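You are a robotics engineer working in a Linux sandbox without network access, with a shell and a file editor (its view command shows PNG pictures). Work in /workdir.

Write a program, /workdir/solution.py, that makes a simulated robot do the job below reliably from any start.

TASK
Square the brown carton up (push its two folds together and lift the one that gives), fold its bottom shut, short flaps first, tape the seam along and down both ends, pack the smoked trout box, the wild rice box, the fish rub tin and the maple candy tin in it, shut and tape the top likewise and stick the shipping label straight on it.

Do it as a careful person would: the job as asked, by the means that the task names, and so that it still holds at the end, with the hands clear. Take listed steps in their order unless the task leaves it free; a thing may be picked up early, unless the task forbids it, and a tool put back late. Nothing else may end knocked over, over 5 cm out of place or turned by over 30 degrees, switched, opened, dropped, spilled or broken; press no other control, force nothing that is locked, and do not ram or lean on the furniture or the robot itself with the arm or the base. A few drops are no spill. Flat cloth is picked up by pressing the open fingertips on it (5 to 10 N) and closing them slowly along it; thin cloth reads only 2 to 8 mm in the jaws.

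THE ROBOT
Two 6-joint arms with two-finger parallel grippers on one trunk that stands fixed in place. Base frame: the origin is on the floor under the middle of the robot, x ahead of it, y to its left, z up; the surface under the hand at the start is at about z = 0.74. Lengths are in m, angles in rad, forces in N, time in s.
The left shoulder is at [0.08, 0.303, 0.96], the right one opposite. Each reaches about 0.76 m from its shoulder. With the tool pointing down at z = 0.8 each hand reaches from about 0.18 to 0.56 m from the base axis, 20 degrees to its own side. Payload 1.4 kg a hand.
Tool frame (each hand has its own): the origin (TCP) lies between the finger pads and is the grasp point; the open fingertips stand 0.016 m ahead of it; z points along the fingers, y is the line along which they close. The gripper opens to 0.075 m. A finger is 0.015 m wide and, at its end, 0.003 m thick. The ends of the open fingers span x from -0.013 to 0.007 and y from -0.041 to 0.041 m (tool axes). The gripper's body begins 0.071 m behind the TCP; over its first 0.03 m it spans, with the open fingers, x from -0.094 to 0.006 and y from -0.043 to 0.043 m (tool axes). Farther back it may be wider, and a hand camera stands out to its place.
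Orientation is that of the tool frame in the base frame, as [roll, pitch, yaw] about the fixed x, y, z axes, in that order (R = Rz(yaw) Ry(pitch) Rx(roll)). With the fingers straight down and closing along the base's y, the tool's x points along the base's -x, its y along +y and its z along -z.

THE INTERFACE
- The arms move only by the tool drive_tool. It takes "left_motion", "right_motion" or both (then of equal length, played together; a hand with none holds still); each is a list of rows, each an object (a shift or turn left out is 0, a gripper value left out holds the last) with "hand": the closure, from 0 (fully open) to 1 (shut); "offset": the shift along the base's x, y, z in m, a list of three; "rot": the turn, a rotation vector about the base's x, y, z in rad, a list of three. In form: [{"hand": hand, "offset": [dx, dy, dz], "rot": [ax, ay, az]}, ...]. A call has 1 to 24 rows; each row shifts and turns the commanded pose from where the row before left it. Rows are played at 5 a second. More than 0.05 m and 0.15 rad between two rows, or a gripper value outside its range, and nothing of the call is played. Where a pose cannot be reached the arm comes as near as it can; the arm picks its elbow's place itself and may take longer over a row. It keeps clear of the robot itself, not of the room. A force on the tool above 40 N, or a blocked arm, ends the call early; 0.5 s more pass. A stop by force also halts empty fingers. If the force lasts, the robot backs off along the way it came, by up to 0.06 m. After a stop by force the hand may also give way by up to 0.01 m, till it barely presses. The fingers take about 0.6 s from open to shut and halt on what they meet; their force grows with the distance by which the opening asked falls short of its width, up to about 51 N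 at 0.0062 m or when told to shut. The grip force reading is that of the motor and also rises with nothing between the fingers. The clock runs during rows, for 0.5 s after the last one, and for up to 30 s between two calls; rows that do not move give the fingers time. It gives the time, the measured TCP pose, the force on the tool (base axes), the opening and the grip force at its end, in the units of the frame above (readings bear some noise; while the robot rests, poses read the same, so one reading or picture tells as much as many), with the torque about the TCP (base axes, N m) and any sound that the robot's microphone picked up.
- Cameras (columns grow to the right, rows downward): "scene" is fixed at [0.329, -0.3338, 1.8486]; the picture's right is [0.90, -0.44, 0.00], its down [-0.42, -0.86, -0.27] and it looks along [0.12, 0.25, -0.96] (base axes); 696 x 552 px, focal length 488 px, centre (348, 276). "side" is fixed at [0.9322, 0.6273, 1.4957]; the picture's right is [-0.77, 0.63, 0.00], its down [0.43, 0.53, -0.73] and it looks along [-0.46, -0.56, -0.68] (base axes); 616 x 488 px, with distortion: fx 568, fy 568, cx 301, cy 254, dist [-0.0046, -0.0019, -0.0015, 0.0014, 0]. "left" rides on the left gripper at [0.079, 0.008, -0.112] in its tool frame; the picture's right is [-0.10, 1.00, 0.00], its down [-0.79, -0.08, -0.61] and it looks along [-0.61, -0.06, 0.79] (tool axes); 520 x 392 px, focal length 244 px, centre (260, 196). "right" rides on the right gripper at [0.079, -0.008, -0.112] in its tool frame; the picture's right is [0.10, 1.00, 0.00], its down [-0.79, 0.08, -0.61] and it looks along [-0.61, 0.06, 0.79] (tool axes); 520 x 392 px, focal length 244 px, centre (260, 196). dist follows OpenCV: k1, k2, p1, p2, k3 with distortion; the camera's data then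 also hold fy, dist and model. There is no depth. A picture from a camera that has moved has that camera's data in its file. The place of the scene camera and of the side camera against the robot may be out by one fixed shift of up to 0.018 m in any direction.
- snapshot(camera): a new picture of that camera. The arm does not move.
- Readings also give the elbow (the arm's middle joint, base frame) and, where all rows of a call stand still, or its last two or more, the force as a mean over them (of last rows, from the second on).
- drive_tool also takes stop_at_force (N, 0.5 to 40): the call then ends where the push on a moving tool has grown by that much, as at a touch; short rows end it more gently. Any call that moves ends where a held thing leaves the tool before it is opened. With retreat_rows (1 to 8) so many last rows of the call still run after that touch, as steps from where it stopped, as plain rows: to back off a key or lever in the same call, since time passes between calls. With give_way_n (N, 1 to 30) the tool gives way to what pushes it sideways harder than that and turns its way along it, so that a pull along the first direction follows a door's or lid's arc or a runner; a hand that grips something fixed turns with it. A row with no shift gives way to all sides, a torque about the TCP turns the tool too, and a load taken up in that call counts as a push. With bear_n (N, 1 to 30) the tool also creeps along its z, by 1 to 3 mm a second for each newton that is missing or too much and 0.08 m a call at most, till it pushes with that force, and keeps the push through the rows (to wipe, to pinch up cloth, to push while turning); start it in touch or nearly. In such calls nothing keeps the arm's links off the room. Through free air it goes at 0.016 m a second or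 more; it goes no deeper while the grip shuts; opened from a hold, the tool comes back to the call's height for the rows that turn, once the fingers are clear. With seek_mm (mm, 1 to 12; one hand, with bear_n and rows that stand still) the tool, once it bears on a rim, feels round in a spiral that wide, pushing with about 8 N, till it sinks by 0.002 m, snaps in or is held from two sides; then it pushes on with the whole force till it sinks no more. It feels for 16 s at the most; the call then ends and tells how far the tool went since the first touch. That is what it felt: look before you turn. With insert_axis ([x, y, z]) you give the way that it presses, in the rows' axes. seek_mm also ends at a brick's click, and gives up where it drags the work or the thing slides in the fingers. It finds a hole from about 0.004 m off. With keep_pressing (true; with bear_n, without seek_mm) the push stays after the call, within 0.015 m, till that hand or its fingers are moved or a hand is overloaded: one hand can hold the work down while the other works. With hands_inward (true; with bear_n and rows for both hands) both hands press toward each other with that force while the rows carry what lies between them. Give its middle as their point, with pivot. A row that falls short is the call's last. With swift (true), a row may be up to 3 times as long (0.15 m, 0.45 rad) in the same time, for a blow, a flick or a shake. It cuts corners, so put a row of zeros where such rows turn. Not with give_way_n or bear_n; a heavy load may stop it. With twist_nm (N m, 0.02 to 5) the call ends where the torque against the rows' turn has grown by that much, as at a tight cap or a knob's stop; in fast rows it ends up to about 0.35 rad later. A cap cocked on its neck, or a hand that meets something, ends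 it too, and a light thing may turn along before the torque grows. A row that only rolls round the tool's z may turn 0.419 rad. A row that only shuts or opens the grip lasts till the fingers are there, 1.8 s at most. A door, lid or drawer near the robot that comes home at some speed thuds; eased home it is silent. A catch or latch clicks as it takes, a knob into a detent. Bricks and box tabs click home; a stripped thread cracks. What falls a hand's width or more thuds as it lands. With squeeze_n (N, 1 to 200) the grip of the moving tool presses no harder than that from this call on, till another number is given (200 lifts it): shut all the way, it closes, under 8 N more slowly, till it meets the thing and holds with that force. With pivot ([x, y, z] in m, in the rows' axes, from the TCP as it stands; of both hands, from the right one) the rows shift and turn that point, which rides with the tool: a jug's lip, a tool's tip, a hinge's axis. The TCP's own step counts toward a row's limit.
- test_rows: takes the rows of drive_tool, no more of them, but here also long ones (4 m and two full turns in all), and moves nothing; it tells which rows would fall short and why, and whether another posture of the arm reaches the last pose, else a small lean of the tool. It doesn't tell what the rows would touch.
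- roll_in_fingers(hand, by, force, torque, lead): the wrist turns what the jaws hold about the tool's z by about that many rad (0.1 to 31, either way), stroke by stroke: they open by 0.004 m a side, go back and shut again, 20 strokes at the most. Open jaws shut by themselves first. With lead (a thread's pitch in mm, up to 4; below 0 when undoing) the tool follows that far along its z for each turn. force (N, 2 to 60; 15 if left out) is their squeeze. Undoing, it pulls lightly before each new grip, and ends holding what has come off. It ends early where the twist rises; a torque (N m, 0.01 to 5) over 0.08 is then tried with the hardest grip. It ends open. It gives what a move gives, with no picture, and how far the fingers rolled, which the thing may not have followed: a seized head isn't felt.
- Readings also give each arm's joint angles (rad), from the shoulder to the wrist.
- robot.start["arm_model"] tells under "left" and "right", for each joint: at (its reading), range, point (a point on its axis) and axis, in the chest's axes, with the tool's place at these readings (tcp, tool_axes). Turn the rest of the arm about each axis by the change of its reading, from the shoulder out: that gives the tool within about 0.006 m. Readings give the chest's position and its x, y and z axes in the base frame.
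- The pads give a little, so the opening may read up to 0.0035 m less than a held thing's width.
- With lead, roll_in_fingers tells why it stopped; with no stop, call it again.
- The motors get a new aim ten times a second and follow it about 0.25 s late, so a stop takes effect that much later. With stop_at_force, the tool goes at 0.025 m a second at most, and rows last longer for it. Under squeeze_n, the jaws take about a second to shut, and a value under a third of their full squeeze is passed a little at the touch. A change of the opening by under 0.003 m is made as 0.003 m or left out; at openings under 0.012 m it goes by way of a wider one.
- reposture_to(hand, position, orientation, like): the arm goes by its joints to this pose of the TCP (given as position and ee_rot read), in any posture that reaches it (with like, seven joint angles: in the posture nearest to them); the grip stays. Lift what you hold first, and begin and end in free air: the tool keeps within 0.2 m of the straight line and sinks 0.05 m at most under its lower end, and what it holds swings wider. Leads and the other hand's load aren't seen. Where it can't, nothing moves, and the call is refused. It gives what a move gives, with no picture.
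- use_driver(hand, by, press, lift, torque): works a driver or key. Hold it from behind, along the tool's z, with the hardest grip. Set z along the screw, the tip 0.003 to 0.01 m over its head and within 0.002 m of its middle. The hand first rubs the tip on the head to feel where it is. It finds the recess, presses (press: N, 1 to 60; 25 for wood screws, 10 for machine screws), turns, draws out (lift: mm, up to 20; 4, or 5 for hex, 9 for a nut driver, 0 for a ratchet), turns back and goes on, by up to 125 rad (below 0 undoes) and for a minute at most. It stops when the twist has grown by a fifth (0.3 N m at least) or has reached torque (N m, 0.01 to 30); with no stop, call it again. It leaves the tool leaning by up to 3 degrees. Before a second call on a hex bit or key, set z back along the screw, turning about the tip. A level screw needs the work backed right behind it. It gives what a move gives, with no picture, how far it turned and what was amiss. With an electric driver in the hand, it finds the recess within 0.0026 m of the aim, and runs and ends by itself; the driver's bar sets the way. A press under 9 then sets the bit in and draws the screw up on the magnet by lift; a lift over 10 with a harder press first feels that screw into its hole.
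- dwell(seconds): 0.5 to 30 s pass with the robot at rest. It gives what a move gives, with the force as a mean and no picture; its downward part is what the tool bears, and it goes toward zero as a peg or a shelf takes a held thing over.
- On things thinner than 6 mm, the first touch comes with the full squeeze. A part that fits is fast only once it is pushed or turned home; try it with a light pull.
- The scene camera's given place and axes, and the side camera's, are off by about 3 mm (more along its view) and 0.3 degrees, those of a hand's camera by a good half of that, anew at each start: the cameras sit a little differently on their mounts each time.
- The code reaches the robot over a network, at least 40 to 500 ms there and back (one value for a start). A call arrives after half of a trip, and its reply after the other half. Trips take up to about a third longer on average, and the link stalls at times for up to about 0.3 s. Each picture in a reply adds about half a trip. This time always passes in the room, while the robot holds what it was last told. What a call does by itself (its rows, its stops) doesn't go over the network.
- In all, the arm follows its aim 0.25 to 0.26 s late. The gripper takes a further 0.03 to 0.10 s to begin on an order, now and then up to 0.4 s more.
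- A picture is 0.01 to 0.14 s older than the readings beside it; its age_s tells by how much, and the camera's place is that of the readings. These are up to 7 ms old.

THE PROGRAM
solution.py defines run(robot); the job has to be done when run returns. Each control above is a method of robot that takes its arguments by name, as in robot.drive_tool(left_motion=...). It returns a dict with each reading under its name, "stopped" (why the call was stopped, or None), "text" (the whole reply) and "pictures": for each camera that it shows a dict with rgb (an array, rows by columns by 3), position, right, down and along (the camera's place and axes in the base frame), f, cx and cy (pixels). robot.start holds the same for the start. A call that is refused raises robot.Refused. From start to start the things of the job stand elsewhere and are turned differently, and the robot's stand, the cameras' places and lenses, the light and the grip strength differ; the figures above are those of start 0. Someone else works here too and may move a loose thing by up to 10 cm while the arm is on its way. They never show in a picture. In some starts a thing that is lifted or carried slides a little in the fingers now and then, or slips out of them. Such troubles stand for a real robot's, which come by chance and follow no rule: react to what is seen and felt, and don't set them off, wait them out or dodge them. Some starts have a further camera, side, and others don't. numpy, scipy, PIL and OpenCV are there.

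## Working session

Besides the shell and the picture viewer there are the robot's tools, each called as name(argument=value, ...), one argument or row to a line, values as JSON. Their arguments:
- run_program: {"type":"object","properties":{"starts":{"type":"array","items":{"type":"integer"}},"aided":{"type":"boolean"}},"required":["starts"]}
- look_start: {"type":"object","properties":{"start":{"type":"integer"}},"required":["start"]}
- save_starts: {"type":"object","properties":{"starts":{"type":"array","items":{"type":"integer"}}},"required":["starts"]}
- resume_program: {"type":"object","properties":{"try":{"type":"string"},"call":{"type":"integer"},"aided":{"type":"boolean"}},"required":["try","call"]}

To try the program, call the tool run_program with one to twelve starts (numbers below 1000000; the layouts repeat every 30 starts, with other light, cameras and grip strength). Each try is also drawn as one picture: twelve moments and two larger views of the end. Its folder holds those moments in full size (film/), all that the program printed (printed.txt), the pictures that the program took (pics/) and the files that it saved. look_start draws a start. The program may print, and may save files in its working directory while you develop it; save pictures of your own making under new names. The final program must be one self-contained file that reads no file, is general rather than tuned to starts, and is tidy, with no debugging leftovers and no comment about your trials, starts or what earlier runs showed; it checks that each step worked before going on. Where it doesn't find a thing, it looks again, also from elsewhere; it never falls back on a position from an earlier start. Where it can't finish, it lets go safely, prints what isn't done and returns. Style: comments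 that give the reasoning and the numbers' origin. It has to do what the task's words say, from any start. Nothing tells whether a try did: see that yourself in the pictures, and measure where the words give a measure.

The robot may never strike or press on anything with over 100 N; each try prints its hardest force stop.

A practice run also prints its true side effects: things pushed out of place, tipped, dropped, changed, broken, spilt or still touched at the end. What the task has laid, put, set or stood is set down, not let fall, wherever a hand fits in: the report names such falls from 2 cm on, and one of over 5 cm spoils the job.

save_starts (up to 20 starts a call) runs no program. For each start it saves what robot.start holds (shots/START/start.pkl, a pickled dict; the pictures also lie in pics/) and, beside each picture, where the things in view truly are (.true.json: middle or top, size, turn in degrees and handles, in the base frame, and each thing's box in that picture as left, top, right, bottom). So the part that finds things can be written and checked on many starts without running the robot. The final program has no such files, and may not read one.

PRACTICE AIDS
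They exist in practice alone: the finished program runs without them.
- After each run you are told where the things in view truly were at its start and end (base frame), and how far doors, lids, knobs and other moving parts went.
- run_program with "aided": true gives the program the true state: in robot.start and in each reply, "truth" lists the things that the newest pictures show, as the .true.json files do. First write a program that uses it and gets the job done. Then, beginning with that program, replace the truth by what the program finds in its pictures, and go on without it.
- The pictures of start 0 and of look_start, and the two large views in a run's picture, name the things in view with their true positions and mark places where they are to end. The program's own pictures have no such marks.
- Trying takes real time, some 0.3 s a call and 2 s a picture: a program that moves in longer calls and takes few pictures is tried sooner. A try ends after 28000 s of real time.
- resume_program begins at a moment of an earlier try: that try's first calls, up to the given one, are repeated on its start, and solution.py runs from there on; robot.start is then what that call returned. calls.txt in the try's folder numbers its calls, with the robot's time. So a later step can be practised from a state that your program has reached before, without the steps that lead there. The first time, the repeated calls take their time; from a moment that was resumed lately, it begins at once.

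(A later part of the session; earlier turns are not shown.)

```bash
cd /workdir && wc -l parts/*.py && cat parts/00_head.py parts/10_geometry.py parts/20_motion.py
```

```text
   15 parts/00_head.py
  136 parts/10_geometry.py
  255 parts/20_motion.py
  156 parts/30_calibration.py
  233 parts/40_vision.py
   75 parts/45_carton_vision.py
  209 parts/50_room.py
  182 parts/60_clear.py
  123 parts/70_erect.py
  172 parts/75_flaps.py
  105 parts/80_tape.py
   86 parts/85_pack.py
   79 parts/88_label.py
   37 parts/90_run.py
 1863 total
"""Square up a carton, shut and tape its bottom, pack it, shut and tape its top, and label it.

Lengths are in m, forces in N, headings and tilts in degrees, joint angles in rad.
A carton's heading h is the direction across it: ahead(h) points to its far long
wall and ahead(h + 90) along the seam, to the robot's left.
"""
import itertools
import math
import re
from collections import namedtuple

import cv2
import numpy as np
from scipy import ndimage, optimize

# ---------------------------------------------------------------- geometry

X, Y, Z = np.eye(3)
ZERO = np.zeros(3)
SIDE = {"left": 1, "right": -1}
TABLE = 0.74


class Failed(Exception):
    """A step did not work."""


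def vec(*values):
    return np.array(values, float)


def norm(v):
    return float(np.linalg.norm(v))


def unit(v):
    return v / np.linalg.norm(v)


def at_height(p, z):
    return vec(p[0], p[1], z)


def ahead(heading):
    a = math.radians(heading)
    return vec(math.cos(a), math.sin(a), 0)


def heading_of(v):
    return math.degrees(math.atan2(v[1], v[0]))


def wrap(angle, period=360):
    return (angle + period / 2) % period - period / 2


def spin(rotation_vector):
    return cv2.Rodrigues(np.asarray(rotation_vector, float))[0]


def rotvec(R):
    return cv2.Rodrigues(R)[0].ravel()


def turn(axis, degrees):
    return spin(axis * math.radians(degrees))


def frame(z, x):
    """Axes with the given z, and with x as near to the given x as can be."""
    z = unit(z)
    x = unit(x - z * (x @ z))
    return np.stack([x, np.cross(z, x), z], 1)


DOWN = frame(-Z, -X)


def down(yaw=0, pitch=0, roll=0):
    """Fingers down, their tips leaning by pitch towards ahead(yaw) and by roll to its left."""
    return turn(Z, yaw) @ turn(X, roll) @ turn(Y, -pitch) @ DOWN


def tip_at(p, R, x=0.0, y=0.0):
    """The TCP that brings the point (x, y) of the fingers' ends, 0.016 ahead of it, to p."""
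    return p - R @ vec(x, y, 0.016)


def closure(opening):
    return 1 - opening / 0.075


# ---------------------------------------------------------------- kinematics

# The chain of robot.start["arm_model"], with the upper arm upright and the rest pointing ahead
# at zero. Its third joint is fixed, which leaves six. Each link is the one after its joint.
JOINT_AXES = (Z, Y, Y, Y, Z, X)
LINKS = (vec(0.02, 0, 0), vec(0, 0, 0.264), vec(0.245, 0, 0.06), vec(0.074, 0, 0), ZERO,
         vec(0.1663, 0, -0.044))
TOOL_AT_ZERO = frame(X, -Z)
LOWEST = vec(-2.5, -1.536, -1.536, -1.536, -1.536, -2.059)
HIGHEST = vec(2.5, 2.059, 1.483, 1.536, 1.536, 2.059)
STRETCH = 0.514  # from shoulder to wrist, with the elbow 0.2 rad short of straight
CAMERA = vec(0.087, 0, -0.122)  # in the tool frame: its housing, a ball of 0.017 m
PLATE_EDGE = 0.16  # the plate that bears the arms ends here; it spans y = +-0.45 at z = 0.85


def shoulder(hand):
    return vec(0.06, 0.3 * SIDE[hand], 0.96)


def chain(hand, q):
    """The TCP, the tool's axes, and a point and the direction of each joint's axis."""
    p, R, points, axes = shoulder(hand), np.eye(3), [], []
    for angle, axis, link in zip(q, JOINT_AXES, LINKS):
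        points.append(p)
        axes.append(R @ axis)
        R = R @ spin(axis * angle)
        p = p + R @ link
    return p, R @ TOOL_AT_ZERO, np.array(points), np.array(axes)


def forward(hand, q):
    return chain(hand, q)[:2]


def inverse(hand, p, R):
    """Joint angles for a pose, or for the nearest at full stretch; and the reach that is to spare."""
    M = R @ TOOL_AT_ZERO.T
    x, y, z = p - M @ LINKS[5] - shoulder(hand)
    azimuth = math.atan2(y, x)
    M = spin(-Z * azimuth) @ M
    pitch = math.atan2(-M[2, 0], M[0, 0])
    out = math.hypot(x, y) - LINKS[0][0] - LINKS[3][0] * math.cos(pitch)
    up = z + LINKS[3][0] * math.sin(pitch)
    upper, fore = LINKS[1][2], math.hypot(*LINKS[2])
    distance = math.hypot(out, up)
    bend = math.acos(max(-1, (min(distance, STRETCH) ** 2 - upper ** 2 - fore ** 2) / (2 * upper * fore)))
    lift = math.atan2(out, up) - math.atan2(fore * math.sin(bend), upper + fore * math.cos(bend))
    elbow = bend - math.atan2(LINKS[2][0], LINKS[2][2])
    q = vec(azimuth, lift, elbow, wrap(pitch - lift - elbow, 2 * math.pi),
            math.asin(max(-1, min(1, M[1, 0]))), math.atan2(-M[1, 2], M[1, 1]))
    return q, STRETCH - distance


def joint_torques(hand, q, forces):
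    """The joints' torques from forces, given as (place in the tool's frame, force)."""
    p, R, points, axes = chain(hand, q)
    return sum((np.cross(p + R @ place - points, force) * axes).sum(1) for place, force in forces)


# ---------------------------------------------------------------- motion

# A joint trails its command by torque / STIFFNESS and by its FRICTION band: both follow from
# commanded against read joint angles. Beyond the reading it gives way by FLEX, as the hand
# cameras show. The hand's weight, and its place in the tool frame, serve only for that sag.
STIFFNESS = vec(80, 80, 80, 10, 10, 10)
FRICTION = vec(0.0045, 0.009, 0.008, 0.008, 0.009, 0.007)
FLEX = np.radians([0, 0.1, 0.09, 0.4, 0.8, 0])
HAND_WEIGHT = (vec(-0.032, 0, -0.11), -7.5 * Z)
FINGERTIPS = vec(0, 0, 0.012)

# A waypoint: the true pose, the closure, and the force to press with. None keeps the last.
Way = namedtuple("Way", "p R grip push", defaults=[None] * 4)


class Arm:
    """One arm: turns true poses into commands, and readings into true poses."""

    def __init__(self, hand, reading):
        self.hand = hand
        self.offsets, self.shift = np.zeros(6), ZERO  # true less read; set by calibrate()
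        self.load, self.contact = (ZERO, 0.0), FINGERTIPS
        self.origin = None  # the pose at which it took what it carries
        self.push = ZERO
        self.update(reading)
        self.restart()

    def update(self, reading):
        roll, pitch, yaw = reading[self.hand + "_ee_rot"]
        self.read_pose = (vec(*reading[self.hand + "_position"]),
                          spin(Z * yaw) @ spin(Y * pitch) @ spin(X * roll))
        self.read_q = inverse(self.hand, *self.read_pose)[0]
        self.opening = reading[self.hand + "_grip_width"]

    def restart(self):
        """Go on from where the arm is: after a stop, that is also the robot's command."""
        self.sent, self.push = self.read_pose, ZERO
        self.rubbing, self.trim = np.zeros(6), np.zeros(6)
        self.q = self.true_q()
        self.p, self.R = self.pose()

    def effort(self, q):
        place, weight = self.load
        return joint_torques(self.hand, q, [(self.contact, self.push), (place, weight * Z)])

    def sag(self, q):
        return FLEX * (joint_torques(self.hand, q, [HAND_WEIGHT]) - self.effort(q))

    def true_q(self):
        return self.read_q + self.offsets + self.sag(self.read_q)

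    def pose(self):
        p, R = forward(self.hand, self.true_q())
        return p + self.shift, R

    def lag(self):
        """Where the TCP is, less where it should be."""
        return self.pose()[0] - self.p

    def carry(self, mass_at, weight):
        """Bear a weight that hangs at this point from here on."""
        self.load = (self.R.T @ (mass_at - self.p), weight)

    def aim(self, p, R, push):
        """The pose to command so that the tool comes to rest at p, R and presses with push."""
        q = inverse(self.hand, p - self.shift, R)[0]
        # A joint's friction changes sides within 0.002 rad of turning back.
        self.rubbing = np.clip(self.rubbing + (q - self.q) / 0.002, -1, 1)
        self.trim = self.trim * math.exp(-norm(q - self.q) / 0.8)  # it holds near where it was found
        self.q, self.p, self.R, self.push = q, p, R, push
        rest = q - self.offsets - self.sag(q)
        lead = self.effort(q) / STIFFNESS + FRICTION * self.rubbing + self.trim
        # The robot takes an arm that stays 0.1 m behind its command for blocked.
        lead *= 0.085 / max(0.085, norm(forward(self.hand, rest + lead)[0] - forward(self.hand, rest)[0]))
        return forward(self.hand, np.clip(rest + lead, LOWEST + 0.005, HIGHEST - 0.005))

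    def margin(self, p, R):
        """How far a pose is from the arm's limits, in rad; 0.01 m counts as 0.08 rad."""
        q, spare = inverse(self.hand, p - self.shift, R)
        x, y, z = p + R @ CAMERA
        clear = max(x - PLATE_EDGE - 0.015, abs(y) - 0.47, z - 1.04)  # of the plate and the shoulder
        return min((q - self.offsets - LOWEST).min(), (HIGHEST - q + self.offsets).min(), 8 * spare, 8 * clear)

    def leaned(self, p, R):
        """R, leaned away from the shoulder by as little as it takes to reach p with ease."""
        axis = np.cross(unit(at_height(p - shoulder(self.hand), 0)), Z)
        return max((turn(axis, lean) @ R for lean in range(0, 62, 2)), key=lambda Q: min(self.margin(p, Q), 0.12))

    def raised(self, p, R, grip=None):
        """A waypoint in free air, where the tool may lean if it has to."""
        return Way(p, self.leaned(p, R), grip, ZERO)

    def rise(self, z):
        return self.raised(at_height(self.p, max(z, self.p[2])), self.R)

    def swing(self, *goals):
        """Waypoints that go to each goal by turning all joints evenly."""
        q, ways = self.q, []
        for goal in goals:
            end = inverse(self.hand, goal.p - self.shift, goal.R)[0]
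            for f in np.linspace(0, 1, 2 + int(np.abs(end - q).max() / 0.12))[1:]:
                p, R = forward(self.hand, q + (end - q) * f)
                ways.append(Way(p + self.shift, R, goal.grip, ZERO))
            q = end
        return ways


class Rig:
    """Both arms and the cameras."""

    def __init__(self, robot):
        self.robot = robot
        self.arms = {hand: Arm(hand, robot.start) for hand in SIDE}
        self.left, self.right = self.arms["left"], self.arms["right"]
        self.mounts = {camera: np.zeros(6) for camera in ("scene", *SIDE)}
        self.heard = ""

    def call(self, control, **arguments):
        try:
            reply = getattr(self.robot, control)(**arguments)
        except self.robot.Refused as refusal:
            raise Failed(f"a call was refused ({refusal})")
        if "left_position" in reply:
            for arm in self.arms.values():
                arm.update(reply)
        self.heard += " ".join(line for line in reply["text"].splitlines() if "heard" in line)
        return reply

    def move(self, left=None, right=None, step=0.03, swivel=0.11, hold=0):
        """Lead the hands through their waypoints in step, then stay for hold rows."""
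        lists = {self.arms[hand]: ways if isinstance(ways, list) else [ways]
                 for hand, ways in (("left", left), ("right", right)) if ways is not None}
        rows = []
        for ways in itertools.zip_longest(*lists.values(), fillvalue=Way()):
            legs, count = {}, 1
            for arm, way in zip(lists, ways):
                shift = ZERO if way.p is None else way.p - arm.p
                twist = ZERO if way.R is None else rotvec(way.R @ arm.R.T)
                extra = ZERO if way.push is None else way.push - arm.push
                legs[arm] = (arm.p, arm.R, arm.push, shift, twist, extra, way.grip)
                # Forces grow by 2 N a row at most.
                count = max(count, math.ceil(max(norm(shift) / step, norm(twist) / swivel,
                                                 norm(extra) / 2) - 1e-6))
            for f in np.arange(1, count + 1) / count:
                rows.append({arm: (*arm.aim(p + shift * f, spin(twist * f) @ R, push + extra * f), grip)
                             for arm, (p, R, push, shift, twist, extra, grip) in legs.items()})
        self.play(rows + rows[-1:] * hold)

    def play(self, rows):
        """Send commanded poses, in calls of 24 rows of at most 0.05 m and 0.15 rad."""
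        jolts = 0
        while rows:
            motions, sources, done = {arm: [] for arm in rows[0]}, [], 0
            while done < len(rows) and len(sources) < 24:
                gaps = {arm: (p - arm.sent[0], rotvec(R @ arm.sent[1].T), grip)
                        for arm, (p, R, grip) in rows[done].items()}
                parts = max(1, *(math.ceil(max(norm(shift) / 0.049, norm(twist) / 0.148))
                                 for shift, twist, _ in gaps.values()))
                for arm, (shift, twist, grip) in gaps.items():
                    row = {"offset": (shift / parts).tolist(), "rot": (twist / parts).tolist()}
                    motions[arm].append(row if grip is None else dict(row, hand=float(grip)))
                    arm.sent = (arm.sent[0] + shift / parts, spin(twist / parts) @ arm.sent[1])
                sources.append(done)
                done += parts == 1
            reply = self.call("drive_tool", **{arm.hand + "_motion": m for arm, m in motions.items()})
            stopped = reply["stopped"] or ("out of reach" if "out of reach" in reply["text"] else "")
            row = re.search(r"row (\d+)", stopped)
            jolts += "passed its limit" in stopped
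            # A held thing "leaves" when a flap slides off the fingers, too; true losses show in
            # the opening. And arms this soft reach the force limit only in the jolt of a touch.
            if row and ("held thing left" in stopped or "passed its limit" in stopped and jolts == 1):
                for arm in motions:
                    arm.sent = arm.read_pose
                done = sources[int(row.group(1)) - 1]
            elif stopped:
                for arm in motions:
                    arm.restart()
                raise Failed(f"an arm stopped ({stopped})")
            rows = rows[done:]

    def travel(self, left=None, right=None):
        """A quick move through free air."""
        self.move(left, right, step=0.045, swivel=0.14)

    def settle(self, *hands):
        """In free air: take out what the joints' friction has left, down to 2 mm and a degree."""
        for _ in range(2):
            ways = {}
            for hand in hands:
                arm = self.arms[hand]
                p, R = arm.pose()
                if norm(p - arm.p) > 0.002 or norm(rotvec(R @ arm.R.T)) > 0.015:
                    error = arm.q - arm.true_q()
                    off = np.abs(error) > 0.002
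                    arm.rubbing = np.where(off, np.sign(error), arm.rubbing)
                    arm.trim = np.clip(arm.trim + np.where(off, 0.8 * error, 0), -0.04, 0.04)
                    ways[hand] = Way()
            if ways:
                self.move(**ways)

    def park(self, *hands):
        """Beside the trunk, where the scene camera sees past the arms."""
        goals = {hand: Way(vec(0.16, 0.58 * SIDE[hand], 1.0), down(75 * SIDE[hand])) for hand in hands}
        ways = {hand: self.arms[hand].swing(goal) for hand, goal in goals.items()
                if norm(self.arms[hand].p - goal.p) > 0.02}
        if ways:
            self.travel(**ways)

    def look(self, camera="scene"):
        picture = self.call("snapshot", camera=camera)["pictures"][camera]
        view = View(picture, self.arms.get(camera))
        return view.corrected(self.mounts[camera], self.arms.get(camera))


class View:
    """A picture and its camera. Axes: right, down, along."""

    def __init__(self, picture, arm):
        self.rgb, self.f = np.asarray(picture["rgb"]), picture["f"]
        self.centre = vec(picture["cx"], picture["cy"]) - 0.5  # counted from a pixel's middle
        self.p, self.R = vec(*picture["position"]), frame(vec(*picture["along"]), vec(*picture["right"]))
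        self.hand = arm.hand if arm else None
        if arm:
            p, R = arm.read_pose
            self.mount = (R.T @ (self.p - p), R.T @ self.R)
            self.q = arm.read_q + arm.sag(arm.read_q)
        else:
            self.mount = (self.p, self.R)

    def place(self, error, offsets=None, shift=None):
        """The camera's pose for an error (shift, turn) of its mount and for its arm's errors."""
        p, R = self.mount[0] + error[:3], spin(error[3:]) @ self.mount[1]
        if self.hand:
            tcp, tool = forward(self.hand, self.q + offsets)
            return tcp + shift + tool @ p, tool @ R
        return p, R

    def corrected(self, error, arm):
        self.p, self.R = self.place(error, arm.offsets, arm.shift) if arm else self.place(error)
        return self

    def project(self, points):
        seen = (np.asarray(points) - self.p) @ self.R
        return self.centre + self.f * seen[..., :2] / np.maximum(seen[..., 2:], 0.01)

    def bearings(self, pixels):
        flat = (np.asarray(pixels, float) - self.centre) / self.f
        rays = np.concatenate([flat, np.ones_like(flat[..., :1])], -1)
        return rays / np.linalg.norm(rays, axis=-1, keepdims=True)

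    def on_plane(self, pixels, z):
        rays = self.bearings(pixels) @ self.R.T
        return self.p + rays * (z - self.p[2]) / rays[..., 2:]
```

```bash
cd /workdir && cat parts/75_flaps.py parts/90_run.py
```

```text
# ---------------------------------------------------------------- folding the flaps

# Heights of the long flaps' hinges: bottom up on its top flaps, and upright on its taped bottom.
RIM_UPSIDE_DOWN = TABLE + FLAP + WALL + 0.0005
RIM_UPRIGHT = TABLE + WALL + 0.0015
CARD = 0.003


class Flap:
    """A flap and the hand that works it. Angles count from upright, inwards."""

    def __init__(self, box, name, hand, pitch, shift=0.0):
        self.box, self.short = box, name in SIDE
        self.inward = ahead(box.heading + {"left": -90, "right": 90, "near": 0, "far": 180}[name])
        self.axis = np.cross(Z, self.inward)
        if self.short:  # these hinge one thickness lower, to lie under the long ones
            self.hinge, self.R = box.at(up=-CARD) - self.inward * HALF_L, down(box.heading, pitch)
        else:
            self.hinge = box.at(along=shift) - self.inward * HALF_W
            self.R = down(box.heading - 90 * SIDE[hand], pitch)

    def pinch(self, grip, up=0.0, angle=0.0):
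        Q = turn(self.axis, angle)
        return Way(self.hinge + Q @ Z * 0.063 + Z * up, Q @ self.R, grip, ZERO)

    def push(self, angle, lean, radius, force=0.0, up=0.0, opening=0.055):
        """The outer finger's pad on the flap. The other finger must be far enough off to let it turn."""
        Q, R = turn(self.axis, angle), turn(self.axis, -lean) @ self.R
        normal = Q @ self.inward
        p = tip_at(self.hinge + Q @ Z * radius - normal * CARD + Z * up, R, y=-np.sign(R[:, 1] @ self.inward) * opening / 2)
        if not self.short:
            normal = turn(self.axis, min(angle + 5, 90)) @ self.inward
        return Way(p, R, closure(opening), normal * force)

    def astride(self, up, opening, outside, press=0.0):
        """Astride the wall, the outer pad that far outside the hinge."""
        R = down(self.box.heading, 10)
        p = self.hinge + self.inward * (opening / 2 - outside) + Z * up - self.box.across * 0.018
        return Way(tip_at(p, R), R, closure(opening), -Z * press)


def see_open(rig, guess, rim):
    """The standing carton with its four flaps up."""
    place, _, match = fit_carton(rig.look(), lambda *e: standing(rim, e[:4], e[4]), guess, (0,) * 5, (8, 8, 8, 8, 6))
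    if match < 0.6:
        raise Failed("the carton does not stand open")
    return place


def carry_by_flaps(rig, bench, rim, goal):
    """Pinch both short flaps and draw the carton to the goal. That squares its walls, too."""
    def pinches(place, grip, up=0.0):
        box = Box(place, rim)
        return {"left": Flap(box, "left", "left", 30).pinch(grip, up), "right": Flap(box, "right", "right", 20).pinch(grip, up)}

    for _ in range(3):
        rig.park(*SIDE)
        place = see_open(rig, bench.carton, rim)
        above = pinches(place, 0.2, 0.09)
        rig.travel(**{hand: arm.swing(arm.raised(*above[hand][:3])) for hand, arm in rig.arms.items()})
        rig.move(**pinches(place, 0.2, 0.045))
        rig.settle(*SIDE)
        if still_there(rig.look(), standing(rim, (0,) * 4), place):
            rig.move(**pinches(place, 0.2), step=0.02)
            rig.move(**pinches(place, 1))
            if all(map(has_card, rig.arms.values())):
                rig.move(**pinches(goal, 1, 0.003), step=0.015, swivel=0.05)
                rig.move(**pinches(goal, 1))
                rig.settle(*SIDE)
                bench.carton = goal
                return
            rig.move(**pinches(place, 0.2))
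        rig.move(**{hand: arm.rise(rim + 0.15) for hand, arm in rig.arms.items()})
    raise Failed("the short flaps could not be pinched")


# Angle, the hand's lean, the pad's distance from the hinge, and the force that the crease needs.
SHORT_FOLD = ((0, 5, 0.062, 0), (15, 10, 0.062, 1.5), (30, 14, 0.062, 2.5), (45, 18, 0.062, 3), (60, 20, 0.062, 3),
              (75, 20, 0.062, 3), (90, 20, 0.06, 3), (105, 18, 0.058, 3.5), (120, 12, 0.056, 4))


def fold_short_flaps(rig, box):
    """From the pinch of both. Ends with the left hand holding its flap down, astride the near one.

    A long flap jams on a short one that stands up at all, and a flap springs back to 0.6 of the
    angle it was held at. There is one hand to hold a short flap down, so the other flap is folded
    to 155 degrees, by squeezing it against its wall, and then stays under the rim.
    """
    left, right = Flap(box, "left", "left", 30), Flap(box, "right", "right", 20)

    def back_off(arm, flap, up):
        return [flap.push(100, 15, 0.056), flap.push(80, 15, 0.056), arm.raised(*flap.push(70, 10, 0.058, up=up)[:3])]

    rig.move(left=left.pinch(1, angle=-6), right=right.push(*SHORT_FOLD[0]))
    rig.move(right=[right.push(*row) for row in SHORT_FOLD], step=0.012, hold=8)
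    rig.move(right=back_off(rig.right, right, 0.03) + [right.astride(0.045, 0.075, 0.014)], step=0.02)
    rig.settle("right")
    rig.move(right=right.astride(-0.0415, 0.075, 0.014, 3), step=0.015)
    rig.move(right=[right.astride(-0.0415, opening, outside, 2) for opening, outside
                    in ((0.06, 0.011), (0.045, 0.008), (0.033, 0.005), (0.0235, 0.003))], step=0.005)

    R = down(box.heading - 90, 55)

    def hold(up, outside, press=0.0, back=0.0):
        p = box.at(-HALF_W - 0.004 - outside + 0.035 / 2, 0.068 + back, up)
        return Way(tip_at(p, R, 0.002), R, closure(0.035), -Z * press)

    rig.move(left=left.push(*SHORT_FOLD[0]))
    rig.move(left=[left.push(*row) for row in (*SHORT_FOLD, (130, 8, 0.056, 4.5))], step=0.012, hold=15)
    rig.move(left=back_off(rig.left, left, 0.07) + [hold(0.1, 0.012, back=0.06)], step=0.025)
    rig.settle("left")
    rig.move(left=[hold(0.045, 0.012), hold(0.02, 0.008), hold(-0.006, 0.004, 4), hold(-0.006, 0, 4)], step=0.012)
    rig.move(right=[right.astride(-0.04, 0.045, 0.008), right.astride(-0.035, 0.07, 0.014), right.astride(0.03, 0.07, 0.014),
                    rig.right.raised(*right.astride(0.1, 0.07, 0.014)[:3])], step=0.02)


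def fold_long_flaps(rig, box):
    """Push each down while the other hand keeps the carton from sliding; then hold the seam shut.

    Their creases take about 0.5 N m. Each push aims a little towards the other hand's hold, so
    that the pair of forces does not turn the carton.
    """
    far, near = Flap(box, "far", "right", 50), Flap(box, "near", "left", 45, 0.04)
    rig.move(right=far.push(-12, -30, 0.058, up=0.05), step=0.04)
    rig.settle("right")
    rig.move(right=far.push(-8, -30, 0.058))
    for angle, lean, force in ((8, -28, 4), (15, -26, 7), (35, -20, 8), (60, -9, 8), (90, 0, 10)):
        way = far.push(angle, lean, 0.065, force, opening=0.05)
        push = way.push - box.along * 0.3 * (way.push @ box.across)
        rig.move(left=Way(push=-4 * Z - 0.8 * at_height(push, 0)), right=way._replace(push=push), step=0.012)
    rig.move(right=Way(), hold=10)
    rig.move(right=[far.push(70, 0, 0.065, 4, opening=0.05), far.push(50, 0, 0.065, opening=0.05),
                    far.push(50, -5, 0.06, up=0.025, opening=0.05)], step=0.015)

    hook_R = turn(box.along, -22) @ down(box.heading + 90, 45)

    def hook(across, up, push=ZERO):
        return Way(tip_at(box.at(across, -0.02, up), hook_R), hook_R, 1, push)

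    rig.move(right=[hook(0.07, 0.06), hook(0.115, 0.01), hook(0.115, -0.015), hook(0.1, -0.015)], step=0.02)
    rig.move(left=near.push(-6, 5, 0.062, opening=0.06), step=0.015)
    for angle, lean, force in ((8, 8, 4), (15, 10, 7), (25, 14, 9), (40, 22, 10), (55, 25, 10), (70, 25, 10), (88, 25, 10)):
        way = near.push(angle, lean, 0.062, force, opening=0.06)
        level_part = way.push @ box.across
        aside, counter = -box.along * 0.3 * level_part, 0.85 * level_part + 0.5
        rig.move(left=way._replace(push=way.push + aside),
                 right=hook(0.1, -0.015, -counter * (box.across + 0.7 * Z) - 0.3 * aside), step=0.012)
    rig.move(left=Way(), hold=10)

    # Both flaps now rest at 54 degrees, 0.03 m apart: a fingertip goes on each.
    R = down(box.heading - 90, 40)

    def press(up, force=0.0):
        return Way(tip_at(box.at(0, 0.065, up), R, 0.002), R, closure(0.055), -Z * force)

    rig.move(left=[near.push(70, 25, 0.062, 4, opening=0.06), near.push(50, 20, 0.062, opening=0.06),
                   near.push(50, 20, 0.062, up=0.03, opening=0.06), press(0.075)],
             right=[hook(0.1, -0.015), hook(0.1, -0.015), hook(0.115, 0), hook(0.09, 0.06)], step=0.015)
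    rig.travel(right=Way(vec(0.4, -0.33, 1.02), down(0, 15)))
    rig.settle("left")
    rig.move(left=[press(0.04), press(0.025, 8), press(0.012, 14), press(CARD, 18)], step=0.01, hold=3)
    if rig.left.lag()[2] > 0.012:
        raise Failed("the long flaps did not lie flat")


def fold_shut(rig, bench, rim):
    carry_by_flaps(rig, bench, rim, SHUT_AT)
    box = Box(bench.carton, rim)
    fold_short_flaps(rig, box)
    fold_long_flaps(rig, box)


# ---------------------------------------------------------------- the job

STEPS = (("lay the tape gun ready", lay_gun_ready), ("make room", clear_table),
         ("square the carton up", square_up), ("stand it bottom up", stand_up),
         ("fold its bottom shut", shut_bottom), ("tape its bottom", tape_bottom),
         ("turn it upright", turn_over), ("pack the goods", pack),
         ("fold its top shut", shut_top), ("tape its top", tape_top),
         ("stick the label on", stick_label), ("put the tape gun back", put_gun_back))


def withdraw(rig):
    """Set down what a hand still carries where it was taken, and bring both hands clear."""
    for hand, arm in rig.arms.items():
        try:
            if arm.origin:
                rig.move(**{hand: arm.rise(1.05)})
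                set_down(rig, hand, *arm.origin, 0.075)
            else:
                let_go(rig, hand, max(arm.opening, 0.03))
                rig.move(**{hand: arm.rise(1.05)})
            rig.park(hand)
        except Failed as trouble:
            print(f"The {hand} hand could not be brought clear: {trouble}.")


def run(robot):
    rig, done = Rig(robot), 0
    try:
        bench = survey(rig)
        for _, step in STEPS:
            step(rig, bench)
            done += 1
        rig.park(*SIDE)
        print("The carton is packed, taped and labelled.")
    except Failed as trouble:
        print(f"Stopped because {trouble}. Not done: {'; '.join(name for name, _ in STEPS[done:])}.")
        withdraw(rig)
```

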